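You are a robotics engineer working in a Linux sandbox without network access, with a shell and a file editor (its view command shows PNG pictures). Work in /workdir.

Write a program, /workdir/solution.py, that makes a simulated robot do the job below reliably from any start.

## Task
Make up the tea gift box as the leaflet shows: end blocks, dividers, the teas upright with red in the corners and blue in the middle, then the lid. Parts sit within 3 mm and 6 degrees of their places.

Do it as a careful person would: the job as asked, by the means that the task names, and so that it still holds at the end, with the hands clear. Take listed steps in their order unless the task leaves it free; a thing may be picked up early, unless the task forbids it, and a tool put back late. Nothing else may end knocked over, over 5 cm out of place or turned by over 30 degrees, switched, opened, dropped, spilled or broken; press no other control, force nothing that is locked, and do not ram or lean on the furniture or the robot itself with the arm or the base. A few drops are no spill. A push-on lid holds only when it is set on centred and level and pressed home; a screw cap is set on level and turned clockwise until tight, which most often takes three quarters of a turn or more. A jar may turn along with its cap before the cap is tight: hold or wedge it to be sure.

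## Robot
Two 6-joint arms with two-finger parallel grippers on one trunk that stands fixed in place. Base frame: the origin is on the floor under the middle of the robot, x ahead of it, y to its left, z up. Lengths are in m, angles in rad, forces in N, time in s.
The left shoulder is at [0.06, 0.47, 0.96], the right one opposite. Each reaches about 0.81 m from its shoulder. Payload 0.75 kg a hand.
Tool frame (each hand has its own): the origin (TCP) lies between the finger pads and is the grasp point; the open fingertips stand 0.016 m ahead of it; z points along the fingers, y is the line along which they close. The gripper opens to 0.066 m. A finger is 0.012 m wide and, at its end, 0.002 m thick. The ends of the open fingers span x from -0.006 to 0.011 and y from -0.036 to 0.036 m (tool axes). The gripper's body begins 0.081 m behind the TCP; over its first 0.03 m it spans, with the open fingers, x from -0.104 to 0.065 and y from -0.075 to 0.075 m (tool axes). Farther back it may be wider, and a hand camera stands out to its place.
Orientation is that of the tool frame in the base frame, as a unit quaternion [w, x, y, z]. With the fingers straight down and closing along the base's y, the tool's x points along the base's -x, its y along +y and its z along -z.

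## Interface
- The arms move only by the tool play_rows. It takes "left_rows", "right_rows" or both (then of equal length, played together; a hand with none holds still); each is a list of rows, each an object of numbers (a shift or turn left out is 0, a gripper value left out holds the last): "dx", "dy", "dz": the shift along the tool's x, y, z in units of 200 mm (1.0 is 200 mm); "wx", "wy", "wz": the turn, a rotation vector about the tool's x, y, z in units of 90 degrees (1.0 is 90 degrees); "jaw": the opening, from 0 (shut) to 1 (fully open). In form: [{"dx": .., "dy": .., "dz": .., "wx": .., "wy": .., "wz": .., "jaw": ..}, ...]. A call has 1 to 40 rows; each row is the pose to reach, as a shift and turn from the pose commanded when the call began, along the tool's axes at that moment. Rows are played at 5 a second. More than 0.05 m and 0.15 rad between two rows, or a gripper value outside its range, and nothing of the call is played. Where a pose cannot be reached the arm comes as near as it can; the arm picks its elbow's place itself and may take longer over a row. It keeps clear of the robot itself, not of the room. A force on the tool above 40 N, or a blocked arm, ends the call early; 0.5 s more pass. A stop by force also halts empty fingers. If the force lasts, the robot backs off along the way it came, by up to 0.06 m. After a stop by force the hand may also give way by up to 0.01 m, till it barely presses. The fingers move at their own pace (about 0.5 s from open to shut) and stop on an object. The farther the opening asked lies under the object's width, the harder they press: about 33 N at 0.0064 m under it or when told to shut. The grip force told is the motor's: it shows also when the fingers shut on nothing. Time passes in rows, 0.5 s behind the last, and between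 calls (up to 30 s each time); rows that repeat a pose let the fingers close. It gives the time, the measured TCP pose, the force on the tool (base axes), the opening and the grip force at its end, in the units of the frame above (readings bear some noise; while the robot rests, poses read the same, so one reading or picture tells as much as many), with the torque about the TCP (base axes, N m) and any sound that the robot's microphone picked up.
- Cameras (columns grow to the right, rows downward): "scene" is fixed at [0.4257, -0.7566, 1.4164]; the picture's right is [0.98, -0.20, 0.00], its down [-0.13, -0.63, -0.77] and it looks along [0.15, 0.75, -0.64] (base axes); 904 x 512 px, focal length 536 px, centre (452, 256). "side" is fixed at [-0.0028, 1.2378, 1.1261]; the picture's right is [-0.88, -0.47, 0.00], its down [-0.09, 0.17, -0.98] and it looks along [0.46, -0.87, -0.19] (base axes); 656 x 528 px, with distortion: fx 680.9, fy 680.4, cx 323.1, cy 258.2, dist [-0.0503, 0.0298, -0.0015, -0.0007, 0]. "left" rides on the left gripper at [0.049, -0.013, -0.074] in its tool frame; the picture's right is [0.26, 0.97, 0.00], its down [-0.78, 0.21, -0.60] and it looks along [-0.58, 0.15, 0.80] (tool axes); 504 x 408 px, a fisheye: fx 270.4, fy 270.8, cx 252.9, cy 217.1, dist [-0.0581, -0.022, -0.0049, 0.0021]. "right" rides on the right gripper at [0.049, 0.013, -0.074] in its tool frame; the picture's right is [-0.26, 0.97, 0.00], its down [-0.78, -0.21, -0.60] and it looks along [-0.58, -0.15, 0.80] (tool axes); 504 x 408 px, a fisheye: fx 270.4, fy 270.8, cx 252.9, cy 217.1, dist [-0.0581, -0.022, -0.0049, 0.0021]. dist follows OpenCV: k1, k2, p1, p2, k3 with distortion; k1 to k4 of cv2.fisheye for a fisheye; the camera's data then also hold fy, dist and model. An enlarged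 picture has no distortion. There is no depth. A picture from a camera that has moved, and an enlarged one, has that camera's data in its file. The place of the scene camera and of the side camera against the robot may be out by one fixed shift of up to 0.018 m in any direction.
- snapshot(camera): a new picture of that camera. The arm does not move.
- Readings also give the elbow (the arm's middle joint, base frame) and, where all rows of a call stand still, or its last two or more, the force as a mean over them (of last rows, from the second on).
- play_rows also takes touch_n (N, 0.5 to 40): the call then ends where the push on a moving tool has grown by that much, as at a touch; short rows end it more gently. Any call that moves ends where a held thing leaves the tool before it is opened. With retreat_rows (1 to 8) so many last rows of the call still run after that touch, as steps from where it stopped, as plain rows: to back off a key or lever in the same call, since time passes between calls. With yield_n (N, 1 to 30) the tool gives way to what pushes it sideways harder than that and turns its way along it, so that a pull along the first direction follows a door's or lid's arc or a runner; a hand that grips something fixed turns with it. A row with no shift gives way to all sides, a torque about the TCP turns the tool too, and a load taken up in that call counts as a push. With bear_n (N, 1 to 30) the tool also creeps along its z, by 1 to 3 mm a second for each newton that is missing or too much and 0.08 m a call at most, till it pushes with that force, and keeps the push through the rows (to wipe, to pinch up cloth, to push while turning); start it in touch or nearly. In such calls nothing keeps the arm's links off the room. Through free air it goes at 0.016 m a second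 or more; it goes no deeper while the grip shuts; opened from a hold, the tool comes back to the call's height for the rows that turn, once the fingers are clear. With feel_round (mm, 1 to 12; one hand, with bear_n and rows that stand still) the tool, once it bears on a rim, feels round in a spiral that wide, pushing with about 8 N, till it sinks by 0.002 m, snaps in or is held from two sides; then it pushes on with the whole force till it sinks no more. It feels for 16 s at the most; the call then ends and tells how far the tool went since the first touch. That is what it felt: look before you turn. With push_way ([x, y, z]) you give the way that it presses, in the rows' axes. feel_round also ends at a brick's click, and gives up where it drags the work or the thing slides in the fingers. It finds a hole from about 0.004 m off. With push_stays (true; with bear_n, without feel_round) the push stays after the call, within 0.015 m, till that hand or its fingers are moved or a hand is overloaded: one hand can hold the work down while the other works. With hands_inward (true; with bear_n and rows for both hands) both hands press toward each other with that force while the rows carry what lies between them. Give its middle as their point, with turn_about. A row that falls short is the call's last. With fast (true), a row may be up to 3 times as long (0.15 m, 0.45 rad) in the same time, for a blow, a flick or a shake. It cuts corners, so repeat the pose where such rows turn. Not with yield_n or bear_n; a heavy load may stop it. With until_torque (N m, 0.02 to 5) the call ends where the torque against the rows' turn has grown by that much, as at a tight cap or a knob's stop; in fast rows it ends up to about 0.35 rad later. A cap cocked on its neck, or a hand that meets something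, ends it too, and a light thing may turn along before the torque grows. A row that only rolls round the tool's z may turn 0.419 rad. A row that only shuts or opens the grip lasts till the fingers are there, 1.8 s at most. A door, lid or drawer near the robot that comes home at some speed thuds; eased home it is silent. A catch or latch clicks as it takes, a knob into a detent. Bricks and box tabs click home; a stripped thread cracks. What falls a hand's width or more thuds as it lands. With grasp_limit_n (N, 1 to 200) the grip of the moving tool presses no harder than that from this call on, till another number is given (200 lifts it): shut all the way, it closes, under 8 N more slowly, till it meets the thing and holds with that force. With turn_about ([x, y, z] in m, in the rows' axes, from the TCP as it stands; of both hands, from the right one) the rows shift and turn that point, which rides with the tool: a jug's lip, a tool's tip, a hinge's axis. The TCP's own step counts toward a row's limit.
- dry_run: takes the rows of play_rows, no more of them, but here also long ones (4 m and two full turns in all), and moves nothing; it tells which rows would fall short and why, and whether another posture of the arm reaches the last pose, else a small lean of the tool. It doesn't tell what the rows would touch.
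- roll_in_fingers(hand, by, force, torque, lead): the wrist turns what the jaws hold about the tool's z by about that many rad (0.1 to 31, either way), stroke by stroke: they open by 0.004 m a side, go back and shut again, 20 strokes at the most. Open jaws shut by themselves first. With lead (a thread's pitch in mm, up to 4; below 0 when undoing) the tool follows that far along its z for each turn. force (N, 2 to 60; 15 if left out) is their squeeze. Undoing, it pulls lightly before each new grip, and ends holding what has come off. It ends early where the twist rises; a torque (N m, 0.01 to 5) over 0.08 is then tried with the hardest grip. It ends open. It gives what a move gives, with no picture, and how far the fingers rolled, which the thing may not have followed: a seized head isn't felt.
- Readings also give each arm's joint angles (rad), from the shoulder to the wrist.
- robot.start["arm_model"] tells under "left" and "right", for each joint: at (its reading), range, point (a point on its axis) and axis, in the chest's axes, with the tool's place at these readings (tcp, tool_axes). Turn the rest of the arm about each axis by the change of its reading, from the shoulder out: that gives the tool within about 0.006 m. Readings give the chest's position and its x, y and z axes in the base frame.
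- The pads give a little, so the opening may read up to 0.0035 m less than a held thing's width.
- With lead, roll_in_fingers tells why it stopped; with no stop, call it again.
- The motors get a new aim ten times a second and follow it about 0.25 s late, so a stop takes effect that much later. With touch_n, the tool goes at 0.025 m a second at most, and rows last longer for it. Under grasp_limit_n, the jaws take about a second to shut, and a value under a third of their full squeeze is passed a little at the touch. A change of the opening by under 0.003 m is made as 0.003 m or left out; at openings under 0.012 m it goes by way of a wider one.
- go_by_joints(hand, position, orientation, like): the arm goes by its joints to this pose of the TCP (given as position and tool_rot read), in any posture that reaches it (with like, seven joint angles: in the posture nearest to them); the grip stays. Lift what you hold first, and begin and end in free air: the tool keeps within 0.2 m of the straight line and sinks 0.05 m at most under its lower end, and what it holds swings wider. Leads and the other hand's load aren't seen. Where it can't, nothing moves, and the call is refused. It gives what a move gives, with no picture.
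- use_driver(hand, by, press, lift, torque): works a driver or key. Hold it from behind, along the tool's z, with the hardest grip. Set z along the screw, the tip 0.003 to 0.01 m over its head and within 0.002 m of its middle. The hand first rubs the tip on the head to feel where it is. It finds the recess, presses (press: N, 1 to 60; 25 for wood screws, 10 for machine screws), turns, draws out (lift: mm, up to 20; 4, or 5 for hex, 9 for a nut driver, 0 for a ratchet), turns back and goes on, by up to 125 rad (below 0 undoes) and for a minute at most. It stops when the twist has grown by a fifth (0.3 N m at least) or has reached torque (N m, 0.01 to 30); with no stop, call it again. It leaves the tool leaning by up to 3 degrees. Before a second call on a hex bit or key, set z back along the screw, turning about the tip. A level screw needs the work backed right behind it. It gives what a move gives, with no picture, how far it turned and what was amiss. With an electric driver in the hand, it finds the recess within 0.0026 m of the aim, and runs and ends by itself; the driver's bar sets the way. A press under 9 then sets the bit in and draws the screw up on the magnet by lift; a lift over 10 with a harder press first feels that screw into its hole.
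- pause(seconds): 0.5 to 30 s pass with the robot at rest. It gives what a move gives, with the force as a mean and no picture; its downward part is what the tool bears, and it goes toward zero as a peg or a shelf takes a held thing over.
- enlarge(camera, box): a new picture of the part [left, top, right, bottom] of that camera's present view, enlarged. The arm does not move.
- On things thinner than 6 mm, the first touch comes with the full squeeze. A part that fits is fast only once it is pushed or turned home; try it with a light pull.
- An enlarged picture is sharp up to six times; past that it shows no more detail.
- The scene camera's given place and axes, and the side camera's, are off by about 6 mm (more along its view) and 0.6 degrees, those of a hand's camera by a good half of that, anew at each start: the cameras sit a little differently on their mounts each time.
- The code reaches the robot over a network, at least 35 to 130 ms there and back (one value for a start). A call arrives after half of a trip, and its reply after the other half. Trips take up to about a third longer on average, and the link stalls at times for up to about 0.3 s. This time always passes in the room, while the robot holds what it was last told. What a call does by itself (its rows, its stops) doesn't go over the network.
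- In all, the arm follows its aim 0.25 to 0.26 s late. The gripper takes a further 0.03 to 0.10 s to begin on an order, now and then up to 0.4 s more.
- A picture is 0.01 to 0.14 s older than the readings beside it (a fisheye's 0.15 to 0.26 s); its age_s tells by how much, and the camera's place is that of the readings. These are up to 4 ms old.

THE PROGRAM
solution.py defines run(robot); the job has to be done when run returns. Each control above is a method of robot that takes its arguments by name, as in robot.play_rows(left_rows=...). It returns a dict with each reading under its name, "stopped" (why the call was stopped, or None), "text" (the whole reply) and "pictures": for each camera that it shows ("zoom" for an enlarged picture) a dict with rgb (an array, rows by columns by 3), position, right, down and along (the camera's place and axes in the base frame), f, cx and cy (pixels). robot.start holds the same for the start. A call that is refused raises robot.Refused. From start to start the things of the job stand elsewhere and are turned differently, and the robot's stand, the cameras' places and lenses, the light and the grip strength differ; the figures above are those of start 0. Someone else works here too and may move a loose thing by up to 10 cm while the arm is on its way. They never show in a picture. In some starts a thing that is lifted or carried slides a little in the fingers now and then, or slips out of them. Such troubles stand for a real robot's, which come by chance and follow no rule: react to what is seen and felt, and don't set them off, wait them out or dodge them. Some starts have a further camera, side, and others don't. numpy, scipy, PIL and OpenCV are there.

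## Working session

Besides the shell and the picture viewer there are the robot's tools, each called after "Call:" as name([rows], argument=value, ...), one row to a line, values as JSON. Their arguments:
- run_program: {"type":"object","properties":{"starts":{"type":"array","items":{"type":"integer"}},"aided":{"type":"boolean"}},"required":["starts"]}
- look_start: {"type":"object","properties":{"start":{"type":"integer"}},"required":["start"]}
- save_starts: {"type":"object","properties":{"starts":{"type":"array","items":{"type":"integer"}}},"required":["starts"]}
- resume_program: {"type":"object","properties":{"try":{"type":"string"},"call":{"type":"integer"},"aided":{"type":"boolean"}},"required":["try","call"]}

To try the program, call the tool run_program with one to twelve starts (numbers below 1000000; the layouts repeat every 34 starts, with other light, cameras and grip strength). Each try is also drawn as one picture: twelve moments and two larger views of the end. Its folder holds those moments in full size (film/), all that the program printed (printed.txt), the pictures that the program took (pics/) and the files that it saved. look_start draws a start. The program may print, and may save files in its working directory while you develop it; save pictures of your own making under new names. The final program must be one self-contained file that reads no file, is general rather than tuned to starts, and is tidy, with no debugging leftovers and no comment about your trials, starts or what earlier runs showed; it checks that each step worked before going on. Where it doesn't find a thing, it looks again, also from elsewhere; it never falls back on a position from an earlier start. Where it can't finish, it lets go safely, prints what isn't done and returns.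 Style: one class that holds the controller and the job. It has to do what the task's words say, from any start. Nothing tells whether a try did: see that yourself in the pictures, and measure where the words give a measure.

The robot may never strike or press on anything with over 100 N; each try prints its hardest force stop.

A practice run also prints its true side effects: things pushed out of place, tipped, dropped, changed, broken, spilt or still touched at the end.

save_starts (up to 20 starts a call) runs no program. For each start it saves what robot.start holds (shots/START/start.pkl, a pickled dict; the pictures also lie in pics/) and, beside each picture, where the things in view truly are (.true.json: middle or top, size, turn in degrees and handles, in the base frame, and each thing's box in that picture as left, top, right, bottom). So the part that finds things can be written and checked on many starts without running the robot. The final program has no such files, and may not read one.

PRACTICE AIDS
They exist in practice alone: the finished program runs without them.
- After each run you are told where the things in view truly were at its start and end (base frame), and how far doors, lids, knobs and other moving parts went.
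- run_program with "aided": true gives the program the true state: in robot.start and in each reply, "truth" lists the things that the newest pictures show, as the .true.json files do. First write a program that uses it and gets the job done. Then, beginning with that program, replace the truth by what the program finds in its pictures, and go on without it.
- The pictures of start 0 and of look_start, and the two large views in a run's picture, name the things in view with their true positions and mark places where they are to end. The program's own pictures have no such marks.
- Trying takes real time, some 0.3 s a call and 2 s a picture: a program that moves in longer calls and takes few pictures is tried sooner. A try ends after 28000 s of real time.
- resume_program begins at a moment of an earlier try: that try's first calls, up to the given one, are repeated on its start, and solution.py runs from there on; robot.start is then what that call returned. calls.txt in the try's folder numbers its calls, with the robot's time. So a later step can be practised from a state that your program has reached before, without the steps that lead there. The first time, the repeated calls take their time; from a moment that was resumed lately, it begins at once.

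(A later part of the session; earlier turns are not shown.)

```bash
cd /workdir; ls; wc -l src/*; cat src/10_geom.py src/15_arm.py
```

```text
dev.py
mont.py
old
pics
plot.py
runs
shots
solution.py
src
start0
t_a.py
t_cam.py
t_cam2.py
t_dq.py
t_fing.py
t_fing2.py
t_fing3.py
t_fit.py
t_fr.py
t_info.py
t_k.py
t_lay.py
t_lay2.py
t_mont.py
t_ov.py
v
   96 src/10_geom.py
   44 src/15_arm.py
  137 src/20_shapes.py
  285 src/30_vision.py
  103 src/35_grasps.py
  129 src/40_model.py
  153 src/45_look.py
  947 total
import math
from types import SimpleNamespace as Bag

import cv2
import numpy as np
from scipy.linalg import block_diag
from scipy.spatial import ConvexHull
from scipy.spatial.transform import Rotation

MM = 1e-3
DEG = math.pi / 180


# ---------------------------------------------------------------- poses (4 x 4 matrices)

def pose(rotation=None, position=(0, 0, 0)):
    T = np.eye(4)
    if rotation is not None:
        T[:3, :3] = rotation
    T[:3, 3] = position
    return T


def shift(x=0.0, y=0.0, z=0.0):
    return pose(None, (x, y, z))


def inv(T):
    return pose(T[:3, :3].T, -T[:3, :3].T @ T[:3, 3])


def apply(T, points):
    return np.asarray(points) @ T[:3, :3].T + T[:3, 3]


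def rot(vector):
    return cv2.Rodrigues(np.asarray(vector, float))[0]


def rot_y(angle):
    c, s = math.cos(angle), math.sin(angle)
    return np.array([[c, 0, s], [0, 1, 0], [-s, 0, c]])


def rot_z(angle):
    c, s = math.cos(angle), math.sin(angle)
    return np.array([[c, -s, 0], [s, c, 0], [0, 0, 1]])


def rotvec(rotation):
    return Rotation.from_matrix(rotation).as_rotvec()


def twist(v):
    """The pose that shifts by v[:3] and turns by the rotation vector v[3:]."""
    return pose(rot(v[3:]), v[:3])


def untwist(T):
    return np.r_[T[:3, 3], rotvec(T[:3, :3])]


def adjoint(T):
    """Takes a small twist in T's own frame to the frame in which T is given."""
    A = np.zeros((6, 6))
    A[:3, :3] = A[3:, 3:] = T[:3, :3]
    A[:3, 3:] = np.cross(T[:3, 3], T[:3, :3].T).T
    return A


def flat(x, y, yaw, z=0.0):
    return pose(rot_z(yaw), (x, y, z))


def yaw_of(T):
    return math.atan2(T[1, 0] - T[0, 1], T[0, 0] + T[1, 1])


def wrap(angle, period=2 * math.pi):
    return (angle + period / 2) % period - period / 2


def lean_of(T):
    return math.acos(min(1.0, T[2, 2]))


def between(A, B, t):
    turn = rot(t * rotvec(A[:3, :3].T @ B[:3, :3]))
    return pose(A[:3, :3] @ turn, A[:3, 3] + t * (B[:3, 3] - A[:3, 3]))


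def gap(A, B):
    """Distance and angle between two poses."""
    return np.linalg.norm(A[:3, 3] - B[:3, 3]), np.linalg.norm(rotvec(A[:3, :3].T @ B[:3, :3]))


# ---------------------------------------------------------------- an arm, seen from its shoulder
# Joints: waist, shoulder, elbow, forearm roll, wrist pitch, wrist roll.

UPPER_ARM, BEND, FOREARM, WRIST = math.hypot(0.3, 0.06), math.atan2(0.06, 0.3), 0.3, 0.1997
JOINT_LOW = np.array([-2.0, -1.2, 0.52, -1.5, 0.2, -2.95])
JOINT_HIGH = np.array([2.0, 1.15, 2.7, 1.5, 2.1, 2.95])
PINCH = shift(4 * MM, 0, 16 * MM)           # the middle between the fingertips, in the tool's frame
JAW_SPAN = 66 * MM


def arm_pose(q):
    """The tool's pose at these joint angles, and its twist for a turn of each joint."""
    waist = rot_z(q[0])
    fore = waist @ rot_y(q[1] + q[2])
    rolled = fore @ rot_z(q[3])
    R = rolled @ rot_y(q[4]) @ rot_z(q[5])
    elbow = waist @ rot_y(q[1] + BEND)[:, 2] * UPPER_ARM
    wrist = elbow + fore[:, 2] * FOREARM
    tool = wrist + R[:, 2] * WRIST
    axes = np.array([waist[:, 2], waist[:, 1], waist[:, 1], fore[:, 2], rolled[:, 1], R[:, 2]])
    levers = tool - np.array([np.zeros(3), np.zeros(3), elbow, wrist, wrist, wrist])
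    return pose(R, tool), np.hstack([np.cross(axes, levers) @ R, axes @ R]).T


def arm_joints(T):
    """The joint angles for one tool pose or an array of them; beyond reach the arm is straight."""
    x, y, z = np.moveaxis(T[..., :3, 3] - T[..., :3, 2] * WRIST, -1, 0)
    waist, out = np.arctan2(y, x), np.hypot(x, y)
    cosine = np.clip((out ** 2 + z ** 2 - UPPER_ARM ** 2 - FOREARM ** 2) / (2 * UPPER_ARM * FOREARM), -1, 1)
    elbow = np.arccos(cosine)
    upper = np.arctan2(out, z) - np.arctan2(FOREARM * np.sin(elbow), UPPER_ARM + FOREARM * cosine)
    ca, sa, cf, sf = (f(a)[..., None] for a in (waist, upper + elbow) for f in (np.cos, np.sin))
    radial = ca * T[..., 0, :3] + sa * T[..., 1, :3]
    across = ca * T[..., 1, :3] - sa * T[..., 0, :3]
    under, ahead = cf * radial - sf * T[..., 2, :3], sf * radial + cf * T[..., 2, :3]
    return np.stack([waist, upper - BEND, elbow + BEND, np.arctan2(across[..., 2], under[..., 2]),
                     np.arccos(np.clip(ahead[..., 2], -1, 1)), np.arctan2(ahead[..., 1], -ahead[..., 0])], -1)


def pointing(yaw, tilt=0.0, lean=0.0):
    """A tool that points down, tilted toward yaw about the line of its jaws and leaning along it."""
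    return pose(rot_z(yaw) @ rot((lean, 0, 0)) @ rot_y(math.pi - tilt))
```

```bash
cd /workdir; cat src/20_shapes.py src/30_vision.py
```

```text
# ---------------------------------------------------------------- shapes of the parts
# A shape is a set of convex solids, for occlusion, and of the edges that a camera sees.
# Its origin is in the middle of its foot. Measures are in millimetres until shape() is done.

NONE, GREEN, RED, YELLOW, BLUE, DARK, WHITE, WOOD, HAND = range(9)


def extrude(outline, axis, low, high):
    """Corners and edges of a flat outline drawn out along an axis."""
    a, b = (np.insert(np.array(outline, float), axis, level, axis=1) for level in (low, high))
    edges = np.concatenate([np.stack([a, np.roll(a, 1, 0)], 1), np.stack([b, np.roll(b, 1, 0)], 1),
                            np.stack([a, b], 1)])
    return np.vstack([a, b]), edges


def rectangle(x, y):
    return [(-x, -y), (x, -y), (x, y), (-x, y)]


def circle(radius, count=24):
    angles = np.arange(count) * 2 * math.pi / count
    return radius * np.c_[np.cos(angles), np.sin(angles)]


def cuboid(xs, ys, zs):
    return np.array([(x, y, z) for x in xs for y in ys for z in zs], float)


def shape(solids, edges=(), drums=(), top=None, repeats=2):
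    """solids: (corners, colour); edges: arrays of end points; drums: (radius, low, high).

    top is the height at which it is known by its outline; it looks the same `repeats` times a turn.
    """
    planes = []
    for corners, _ in solids:
        faces = ConvexHull(corners * MM).equations
        planes.append(faces[np.unique(np.round(faces, 6) + 0.0, axis=0, return_index=True)[1]])
    corners = np.vstack([c for c, _ in solids]) * MM
    low, high = corners.min(0), corners.max(0)
    return Bag(planes=np.vstack(planes), starts=np.cumsum([0] + [len(p) for p in planes[:-1]]),
               colours=np.array([c for _, c in solids]), low=low, high=high, repeats=repeats,
               middle=(low + high) / 2, radius=np.linalg.norm(high - low) / 2,
               edges=np.concatenate(edges) * MM if len(edges) else np.zeros((0, 2, 3)),
               drums=np.array(drums).reshape(-1, 3) * MM, top=high[2] if top is None else top * MM,
               solids=solids)


def box_shape(x=88.5, y=72.5, height=40.0, wall=2.5, floor=4.0):
    solids = []
    for s in (-1, 1):
        solids += [(cuboid((-x, x), (s * y, s * (y - wall)), (0, height)), GREEN),
                   (cuboid((s * x, s * (x - wall)), (-y, y), (0, height)), GREEN)]
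    solids.append((cuboid((-x + wall, x - wall), (-y + wall, y - wall), (0, floor)), WHITE))
    return shape(solids, [extrude(rectangle(x, y), 2, 0, height)[1],
                          extrude(rectangle(x - wall, y - wall), 2, floor, height)[1]])


def block_shape(x=8.0, y=68.5, height=56.0, at=23.5, groove=1.9, depth=5.7):
    """The grooves are in the face at +x."""
    outline = [(-x, y), (-x, -y), (x, -y)]
    for c in (-at, at):
        outline += [(x, c - groove), (x - depth, c - groove), (x - depth, c + groove), (x, c + groove)]
    solids = [(cuboid((-x, x - depth), (-y, y), (0, height)), DARK)]
    solids += [(cuboid((x - depth, x), ys, (0, height)), DARK)
               for ys in ((-y, -at - groove), (groove - at, at - groove), (at + groove, y))]
    return shape(solids, [extrude(outline + [(x, y)], 2, 0, height)[1]], repeats=1)


def divider_shape(x, slots_up, colour, y=1.5, height=36.0, at=23.5, slot=1.8, bevel=2.0):
    """It runs along x; two slots reach half way in from the top or from the bottom."""
    def place(points):
        return [(a, b if slots_up else height - b) for a, b in points]

    half, solids = height / 2, []
    outline = [(x - bevel, height), (x, height - bevel), (x, bevel), (x - bevel, 0),
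               (bevel - x, 0), (-x, bevel), (-x, height - bevel), (bevel - x, height)]
    solids.append(place([(x, half), (x, bevel), (x - bevel, 0), (bevel - x, 0), (-x, bevel), (-x, half)]))
    for c in (-at, at):
        outline += [(c - slot - bevel, height), (c - slot, height - bevel), (c - slot, half),
                    (c + slot, half), (c + slot, height - bevel), (c + slot + bevel, height)]
    for a, b in ((-x, -at - slot), (slot - at, at - slot), (at + slot, x)):
        solids.append(place([(a, half), (a, height - bevel), (a + bevel, height),
                             (b - bevel, height), (b, height - bevel), (b, half)]))
    return shape([(extrude(s, 1, -y, y)[0], colour) for s in solids], [extrude(place(outline), 1, -y, y)[1]])


def carton_shape(colour, half=20.5, height=52.5):
    corners, edges = extrude(rectangle(half, half), 2, 0, height)
    return shape([(corners, colour)], [edges], repeats=4)


def tube_shape(radius=20.5, height=52.5):
    return shape([(extrude(circle(radius), 2, 0, height)[0], YELLOW)], drums=[(radius, 0, height)], repeats=24)


def lid_shape(x=92.5, y=76.2, height=36.0, knob=11.0, top=58.0):
    corners, edges = extrude(rectangle(x, y), 2, 0, height)
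    return shape([(corners, GREEN), (extrude(circle(knob, 16), 2, height, top)[0], WOOD)],
                 [edges], [(knob, height, top)], top=height)


def rack_shape(dividers=(), x=85.0, y=62.5, height=18.0):
    """dividers: (shape, offset from the rack's origin) of those that are to count as part of it."""
    corners, edges = extrude(rectangle(x, y), 2, 0, height)
    solids = [(corners, WOOD)] + [(c + at / MM, colour) for form, at in dividers for c, colour in form.solids]
    return shape(solids, [edges] + [(form.edges + at) / MM for form, at in dividers], repeats=1)


def leaflet_shape(y=209.0, height=253.0, back=142.0):
    """Its origin is in the middle of its front foot."""
    corners, _ = extrude([(0, 0), (back, height), (back + 3, height), (back + 3, 0)], 1, -y, y)
    front = corners[[0, 1, 5, 4]]
    return shape([(corners, WHITE)], [np.stack([front, np.roll(front, 1, 0)], 1)], top=0.0, repeats=1)


def fingers_shape(opening, colour=HAND):
    """Both fingers, in the frame of the pinch. They are wedges that meet at their tips."""
    solids, edges = [], []
    for side in (-1, 1):
        def level(h, xs, outer):
            return [(x, side * (opening / MM / 2 + y), -h) for x in xs for y in (0.098 * h, outer)]

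        tip, knee, waist = (level(h, (-5.1 - 0.357 * h, 5.1 + 0.194 * h), 1.25 + 0.452 * h) for h in (0, 46, 54))
        root = waist + level(66, (-28, 26), 31) + level(76, (-28, 27), 31) + level(97, (-20, 20), 31)
        solids += [(np.array(tip + waist), colour), (np.array(root), colour)]
        edges += list(zip(tip, knee)) + [(tip[0], tip[2]), (tip[2], tip[3])]
    return shape(solids, [np.array(edges)])


SHAPES = {'box': box_shape(), 'lid': lid_shape(), 'rack': rack_shape(), 'leaflet': leaflet_shape(),
          'block': block_shape(), 'long': divider_shape(74.0, True, WHITE),
          'cross': divider_shape(68.5, False, WOOD), 'red': carton_shape(RED), 'blue': carton_shape(BLUE),
          'yellow': tube_shape()}
RACK_PLACES = [(kind, np.array([0, (k - 1.5) * 32, 10]) * MM) for k, kind in enumerate(['long', 'cross'] * 2)]
FULL_RACK = rack_shape([(SHAPES[kind], at) for kind, at in RACK_PLACES])


# ---------------------------------------------------------------- seeing shapes in a picture
# An item is a pair: a shape and its pose in the camera's frame.

BENCH_TINT = np.array([1.08, 1.0, 0.78])    # pictures are balanced so that the bench has this colour


def ramp(value, low, high):
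    return np.clip((value - low) / (high - low), 0, 1)


def colour_maps(rgb):
    """How much each pixel looks like each colour of the parts, from 0 to 1; NONE is the bench."""
    r, g, b = cv2.split(cv2.GaussianBlur(rgb, (0, 0), 0.8))
    total = r + g + b + 40
    warm = (r - b) / (r + b + 30)
    yellowish = (g - b) / (g + b + 30)
    reddish = (r - g) / (r + g + 30)
    maps = np.zeros((HAND + 1,) + r.shape, np.float32)
    maps[GREEN] = ramp(-reddish, 0.02, 0.08) * ramp(yellowish, -0.04, -0.01)
    maps[RED] = ramp((r - 2 * g + b) / total, 0.04, 0.12) * ramp(reddish, 0.06, 0.13)
    maps[YELLOW] = ramp(yellowish, 0.18, 0.3) * ramp(reddish, 0.25, 0.17)
    maps[BLUE] = ramp(-yellowish, 0.025, 0.08) * ramp(-warm, 0.07, 0.14)
    plain = 1 - maps[GREEN:BLUE + 1].max(0)
    maps[DARK] = ramp(total, 420, 300) * ramp(warm, 0.11, 0.05) * plain
    maps[WHITE] = ramp(total, 280, 400) * ramp(warm, 0.13, 0.07) * plain
    maps[WOOD] = ramp(warm, 0.17, 0.27) * ramp(reddish, 0.03, 0.08) * (1 - maps[RED])
    maps[NONE] = plain * (1 - maps[DARK])
    return maps


def camera_pose(picture):
    u, _, vt = np.linalg.svd(np.column_stack([picture['right'], picture['down'], picture['along']]))
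    return pose(u @ vt, picture['position'])


def view_of(picture, gains):
    rgb = picture['rgb'].astype(np.float32) * np.float32(gains)
    return Bag(f=picture['f'], centre=np.array([picture['cx'], picture['cy']]) - 0.5,
               size=np.array(rgb.shape[1::-1]), maps=colour_maps(rgb),
               levels=cv2.GaussianBlur(np.sqrt(rgb + 10), (0, 0), 0.6))


def white_balance(pictures):
    """Gains that give the bench, which is the commonest warm colour in the pictures, its own tint."""
    pixels = np.vstack([picture['rgb'][::4, ::4].reshape(-1, 3) for picture in pictures]).astype(float)
    pixels = pixels[(pixels.max(1) < 235) & (pixels[:, 1] > 70) & (pixels[:, 0] > 1.1 * pixels[:, 2])]
    return BENCH_TINT / np.median(pixels / pixels[:, 1:2], axis=0)


def project(view, points):
    return points[..., :2] / np.maximum(points[..., 2:], 0.005) * view.f + view.centre


def rays(view, pixels):
    return np.concatenate([(pixels - view.centre) / view.f, np.ones_like(pixels[..., :1])], -1)


def inside(view, pixels, margin=0):
    return ((pixels >= margin) & (pixels <= view.size - 1 - margin)).all(-1)


def lookup(image, pixels):
    """The image's values at pixels (an array of any shape by 2), interpolated."""
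    count = pixels.size // 2
    grid = np.zeros((-(-max(count, 1) // 256) * 256, 2), np.float32)
    grid[:count] = pixels.reshape(-1, 2)
    values = cv2.remap(image, grid.reshape(-1, 256, 2), None, cv2.INTER_LINEAR)
    return values.reshape(len(grid), -1)[:count].reshape(pixels.shape[:-1] + image.shape[2:])


def cast(items, directions):
    """What rays from the camera meet first: its depth, the item's number and its colour."""
    depth = np.full(len(directions), np.inf)
    owner, colour = np.full(len(directions), -1), np.full(len(directions), NONE)
    units = directions / np.linalg.norm(directions, axis=1, keepdims=True)
    for index, (form, T) in enumerate(items):
        middle = apply(T, form.middle)
        outside = middle @ middle - form.radius ** 2
        near = np.flatnonzero(units @ middle > math.sqrt(outside)) if outside > 0 else np.arange(len(units))
        if not len(near):
            continue
        normals = form.planes[:, :3] @ T[:3, :3].T
        along = (normals @ directions[near].T).astype(np.float32)
        along[along == 0] = 1e-9
        reach = (normals @ T[:3, 3] - form.planes[:, 3]).astype(np.float32)[:, None] / along
        enter = np.maximum.reduceat(np.where(along < 0, reach, 0), form.starts)
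        leave = np.minimum.reduceat(np.where(along > 0, reach, np.inf), form.starts)
        enter[enter >= leave] = np.inf
        first = enter.min(0)
        wins = first < depth[near]
        hit = near[wins]
        depth[hit], owner[hit], colour[hit] = first[wins], index, form.colours[enter.argmin(0)[wins]]
    return depth, owner, colour


def edge_points(form, eye, step):
    """Points along a shape's edges as seen from eye, their tangents and their edges' numbers."""
    edges, distance = [form.edges], math.hypot(eye[0], eye[1])
    for radius, low, high in form.drums:
        if distance > radius:
            for angle in math.atan2(eye[1], eye[0]) + np.array([-1, 1]) * math.acos(radius / distance):
                edges.append([[(radius * math.cos(angle), radius * math.sin(angle), z) for z in (low, high)]])
    edges = np.concatenate(edges)
    spans = edges[:, 1] - edges[:, 0]
    lengths = np.linalg.norm(spans, axis=1)
    counts = np.round(lengths / step).astype(int)
    number = np.repeat(np.arange(len(edges)), counts)
    fraction = (np.arange(len(number)) - np.repeat(np.cumsum(counts) - counts, counts) + 0.5) / counts[number]
    points = [edges[number, 0] + spans[number] * fraction[:, None]]
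    tangents, numbers = [spans[number] / lengths[number, None]], [number]
    for radius, low, high in form.drums:
        ring = circle(1.0, max(16, int(2 * math.pi * radius / step)))
        for j, z in enumerate((low, high)):
            points.append(np.c_[ring * radius, np.full(len(ring), z)])
            tangents.append(np.c_[-ring[:, 1], ring[:, 0], np.zeros(len(ring))])
            numbers.append(len(edges) + 4 * j + np.arange(len(ring)) * 4 // len(ring))
    return np.vstack(points), np.vstack(tangents), np.concatenate(numbers)


def visible_edges(view, item, others):
    """The points of an item's edges that the camera should see, and the colours on both sides of them."""
    form, T = item
    eye = inv(T)[:3, 3]
    step = min(5 * max(np.linalg.norm(eye - form.middle), 0.06) / view.f, max(form.radius / 20, 3 * MM))
    points, tangents, edge = edge_points(form, eye, step)
    points = apply(T, points)
    pixels = project(view, points)
    along = project(view, points + tangents @ T[:3, :3].T * 1e-4) - pixels
    length = np.linalg.norm(along, axis=1)
    keep = (points[:, 2] > 0.02) & inside(view, pixels, 5) & (length * points[:, 2] > 0.25e-4 * view.f)
    points, pixels, edge = points[keep], pixels[keep], edge[keep]
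    normal = along[keep, ::-1] * (1, -1) / length[keep, None]
    probes = rays(view, np.vstack([pixels + offset * normal for offset in (0, -2.5, 2.5)]))
    depth, owner, colour = (found.reshape(3, -1) for found in cast([item] + others, probes))
    screened = (owner[1:] > 0) & (depth[1:] < points[:, 2] - 4 * MM)
    keep = (depth[0] > points[:, 2] - 0.4 * MM) & ~screened.any(0) & (colour != HAND).all(0)
    x, y, w = (points[keep, 0] / points[keep, 2], points[keep, 1] / points[keep, 2], 1 / points[keep, 2])
    u, v = normal[keep].T
    rates = view.f * np.column_stack([u * w, v * w, -(u * x + v * y) * w, -u * x * y - v * (1 + y * y),
                                      u * (1 + x * x) + v * x * y, v * x - u * y])
    return Bag(edge=edge[keep], pixel=pixels[keep], normal=normal[keep], colours=colour[1:, keep].T,
               scale=view.f * w, rates=rates @ adjoint(T), outline=(owner[1, keep] == 0) != (owner[2, keep] == 0),
               share=keep.sum() * step / form.radius)


def edge_candidates(view, samples, reach):
    """For each sample the likeliest edges across it: their offsets in pixels and their merits."""
    offsets = np.arange(-reach - 3, reach + 4)
    line = samples.pixel[:, None] + offsets[None, :, None] * samples.normal[:, None]
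    aside = (samples.normal[:, ::-1] * (1.5, -1.5))[:, None]
    profile = sum(lookup(view.levels, line + k * aside) for k in (-1, 0, 1)) / 3
    step = profile[:, 2:] - profile[:, :-2]
    grey = step.mean(2)
    strength = np.sqrt(grey ** 2 + 2 * ((step - grey[..., None]) ** 2).sum(2))
    left, peak, right = strength[:, 1:-3], strength[:, 2:-2], strength[:, 3:-1]
    exact = offsets[3:-3] + 0.5 * (left - right) / np.minimum(left - 2 * peak + right, -1e-6)
    merit = peak ** 2 / (peak ** 2 + 0.35 ** 2) * ((peak > left) & (peak >= right) & (peak > 0.12))
    merit *= inside(view, line[:, 3:-3], 3)
    likeness = np.zeros(line.shape[:2], np.float32)
    for colour in np.unique(samples.colours[samples.colours != NONE]):
        sign = (samples.colours[:, 1] == colour).astype(int) - (samples.colours[:, 0] == colour)
        rows = np.flatnonzero(sign)
        likeness[rows] += sign[rows, None] * lookup(view.maps[colour], line[rows])
    merit *= np.clip(0.5 + 0.7 * (likeness[:, 5:-1] - likeness[:, 1:-5]), 0.1, 1)
    best = np.argsort(-merit, axis=1)[:, :3 + reach // 5]
    merit = np.take_along_axis(merit, best, 1)
    return np.where(merit > 0, np.take_along_axis(exact, best, 1), 0).astype(np.float32), merit


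def search_edges(view, samples, rates, rng):
    """The step, in units of its spread, that lays most samples on edges; rates take it to pixels."""
    reach = int(np.clip(2.7 * np.percentile(np.linalg.norm(rates, axis=1), 85), 4, 48))
    offsets, merit = edge_candidates(view, samples, reach)
    apart = (np.arange(-reach - 1, reach + 2, dtype=np.float32) - offsets[..., None]) ** 2
    rows = np.arange(len(rates)) * (2 * reach + 3) + reach + 1
    trials, blur = np.vstack([np.zeros(6), rng.normal(size=(600, 6))]), max(reach / 7, 1.5)
    while True:
        table = (merit[..., None] * np.exp(apart / (-2 * blur ** 2))).max(1)
        table[:, [0, -1]] = 0
        moved = np.rint(trials @ rates.T).clip(-reach - 1, reach + 1).astype(int)
        score = 120 * table.ravel()[rows + moved].mean(1) - 0.5 * (trials ** 2).sum(1)
        elite = trials[np.argsort(-score)[:40]]
        if blur < 1.1:
            return elite[0]
        local = np.linalg.cholesky(np.linalg.inv(rates.T @ rates / len(rates) * 3 / blur ** 2 + 2 * np.eye(6)))
        a, b, c = elite[rng.integers(40, size=(3, 300))]
        trials = np.vstack([elite, a + (b - c) * rng.uniform(0, 0.7, (300, 1)) + rng.normal(size=(300, 6)) @ local.T])
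        blur *= 0.75


def colour_cover(view, item, others, samples):
    """The share of the item's visible surface that has the colour it should have."""
    low, high = samples.pixel.min(0), samples.pixel.max(0)
    pixels = np.dstack(np.meshgrid(*np.linspace(low, high, 22).T)).reshape(-1, 2)
    _, owner, colour = cast([item] + others, rays(view, pixels))
    agrees = []
    for each in np.unique(colour[owner == 0]):
        likeness = view.maps[each]
        if each in (WHITE, WOOD):
            likeness = 1 - np.maximum(view.maps[GREEN], view.maps[BLUE])
        agrees.append(lookup(likeness, pixels[(owner == 0) & (colour == each)]))
    return float(np.concatenate(agrees).mean()) if agrees else 0.0


def match(view, item, others, spread, rng):
    """Fits an item to the picture, within a spread (the covariance of its twist) of where it is.

    Gives its pose, the information and the pull of the edges on its twist there, and the share of
    its edges and colour that the picture bears out; None if too little of it is in view.
    """
    form, start = item
    values, vectors = np.linalg.eigh(spread)
    root, z = vectors * np.sqrt(np.maximum(values, 1e-14)), np.zeros(6)
    for blur in (None, 2.2, 1.3, 1.0):
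        T = start @ twist(root @ z)
        samples = visible_edges(view, (form, T), others)
        if len(samples.edge) < 14:
            return None
        rates = samples.rates @ root
        if blur is None:
            z = search_edges(view, samples, rates, rng)
            continue
        offsets, merit = edge_candidates(view, samples, int(2 + 2 * blur))
        step = np.zeros(6)
        for _ in range(4):
            near = merit * np.exp(-0.5 * ((offsets - (rates @ step)[:, None]) / blur) ** 2)
            total = near.sum(1)
            wanted, sure = (near * offsets).sum(1) / (total + 1e-9), total / (total + 0.1)
            bias = 0.25 ** 2 + (0.12 * MM * samples.scale) ** 2
            weight = sure / ((0.6 * blur) ** 2 + np.bincount(samples.edge, sure)[samples.edge] * bias)
            step = np.linalg.solve(rates.T @ (rates * weight[:, None]) + np.eye(6), rates.T @ (weight * wanted) - z)
        z = z + step
    borne = np.minimum(total / 0.25, 1)
    return Bag(pose=T, information=samples.rates.T @ (samples.rates * weight[:, None]),
               pull=samples.rates.T @ (weight * wanted), samples=samples, borne=borne, share=samples.share,
               support=float(np.average(borne, weights=1 + 1.0 * samples.outline)),
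               cover=colour_cover(view, (form, T), others, samples))


def bench_grid(step, z=0.0):
    x, y = np.meshgrid(np.arange(0.16, 0.96, step), np.arange(-0.8, 0.72, step), indexing='ij')
    return np.dstack([x, y, np.full(x.shape, z)])


def outline_hits(view, camera, form, others, count):
    """Poses on the bench at which the picture, laid flat at the shape's top, shows its outline."""
    step = (2.5 if form.radius < 0.1 else 4) * MM
    grid = bench_grid(step, form.top)
    points = apply(inv(camera), grid)
    seen = inside(view, project(view, points), 3) & (points[..., 2] > 0.03)
    if seen.sum() < 100:
        return []
    rows, columns = np.flatnonzero(seen.any(1)), np.flatnonzero(seen.any(0))
    crop = np.s_[rows[0]:rows[-1] + 1, columns[0]:columns[-1] + 1]
    grid, points, seen = grid[crop], points[crop], seen[crop]
    seen[seen] = cast(others, points[seen] / points[seen][:, 2:])[0] > points[seen][:, 2]
    seen = cv2.erode(seen.astype(np.float32), np.ones((3, 3)))
    pixels = project(view, points)
    levels = lookup(view.levels, pixels)
    gx, gy = (cv2.Sobel(levels, -1, dx, 1 - dx) * seen[..., None] for dx in (0, 1))
    energy, *field = (cv2.GaussianBlur(part.sum(2), (0, 0), 0.9)
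                      for part in (gx * gx + gy * gy, gy * gy - gx * gx, -2 * gx * gy))
    field = [part / (energy + 12) for part in field]
    colour = cv2.GaussianBlur(lookup(view.maps[form.colours[0]], pixels) * seen, (0, 0), 1.0)
    outline, tangents, _ = edge_points(form, np.zeros(3), step / 2)
    level = (np.abs(outline[:, 2] - form.top) < 1e-4) & (np.abs(tangents[:, 2]) < 0.1)
    outline, angles = outline[level], np.arctan2(tangents[level, 1], tangents[level, 0])
    half = int(np.linalg.norm(outline, axis=1).max() / step) + 2
    turns = max(1, round(2 * math.pi / max(form.repeats, 2) / (2.0 * step / form.radius)))
    best, best_yaw = np.zeros(seen.shape, np.float32), np.zeros(seen.shape)
    for yaw in np.arange(turns) * 2 * math.pi / max(form.repeats, 2) / turns:
        def mean_along(image, values):
            kernel = np.zeros((2 * half + 1,) * 2, np.float32)
            np.add.at(kernel, tuple(np.rint(outline @ rot_z(yaw).T / step + half).astype(int).T[:2]), values)
            return cv2.filter2D(image, -1, kernel / len(outline), borderType=cv2.BORDER_CONSTANT)

        edges = mean_along(field[0], np.cos(2 * (angles + yaw))) + mean_along(field[1], np.sin(2 * (angles + yaw)))
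        score = np.maximum(edges, 0) * (0.1 + np.minimum(mean_along(colour, 1.0), 0.5))
        best_yaw[score > best] = yaw
        best = np.maximum(best, score)
    peaks = np.argwhere((best == cv2.dilate(best, np.ones((9, 9)))) & (best > 0.03))
    peaks = peaks[np.argsort(-best[tuple(peaks.T)])[:count]]
    return [flat(*grid[i, j, :2], best_yaw[i, j]) for i, j in peaks]
```

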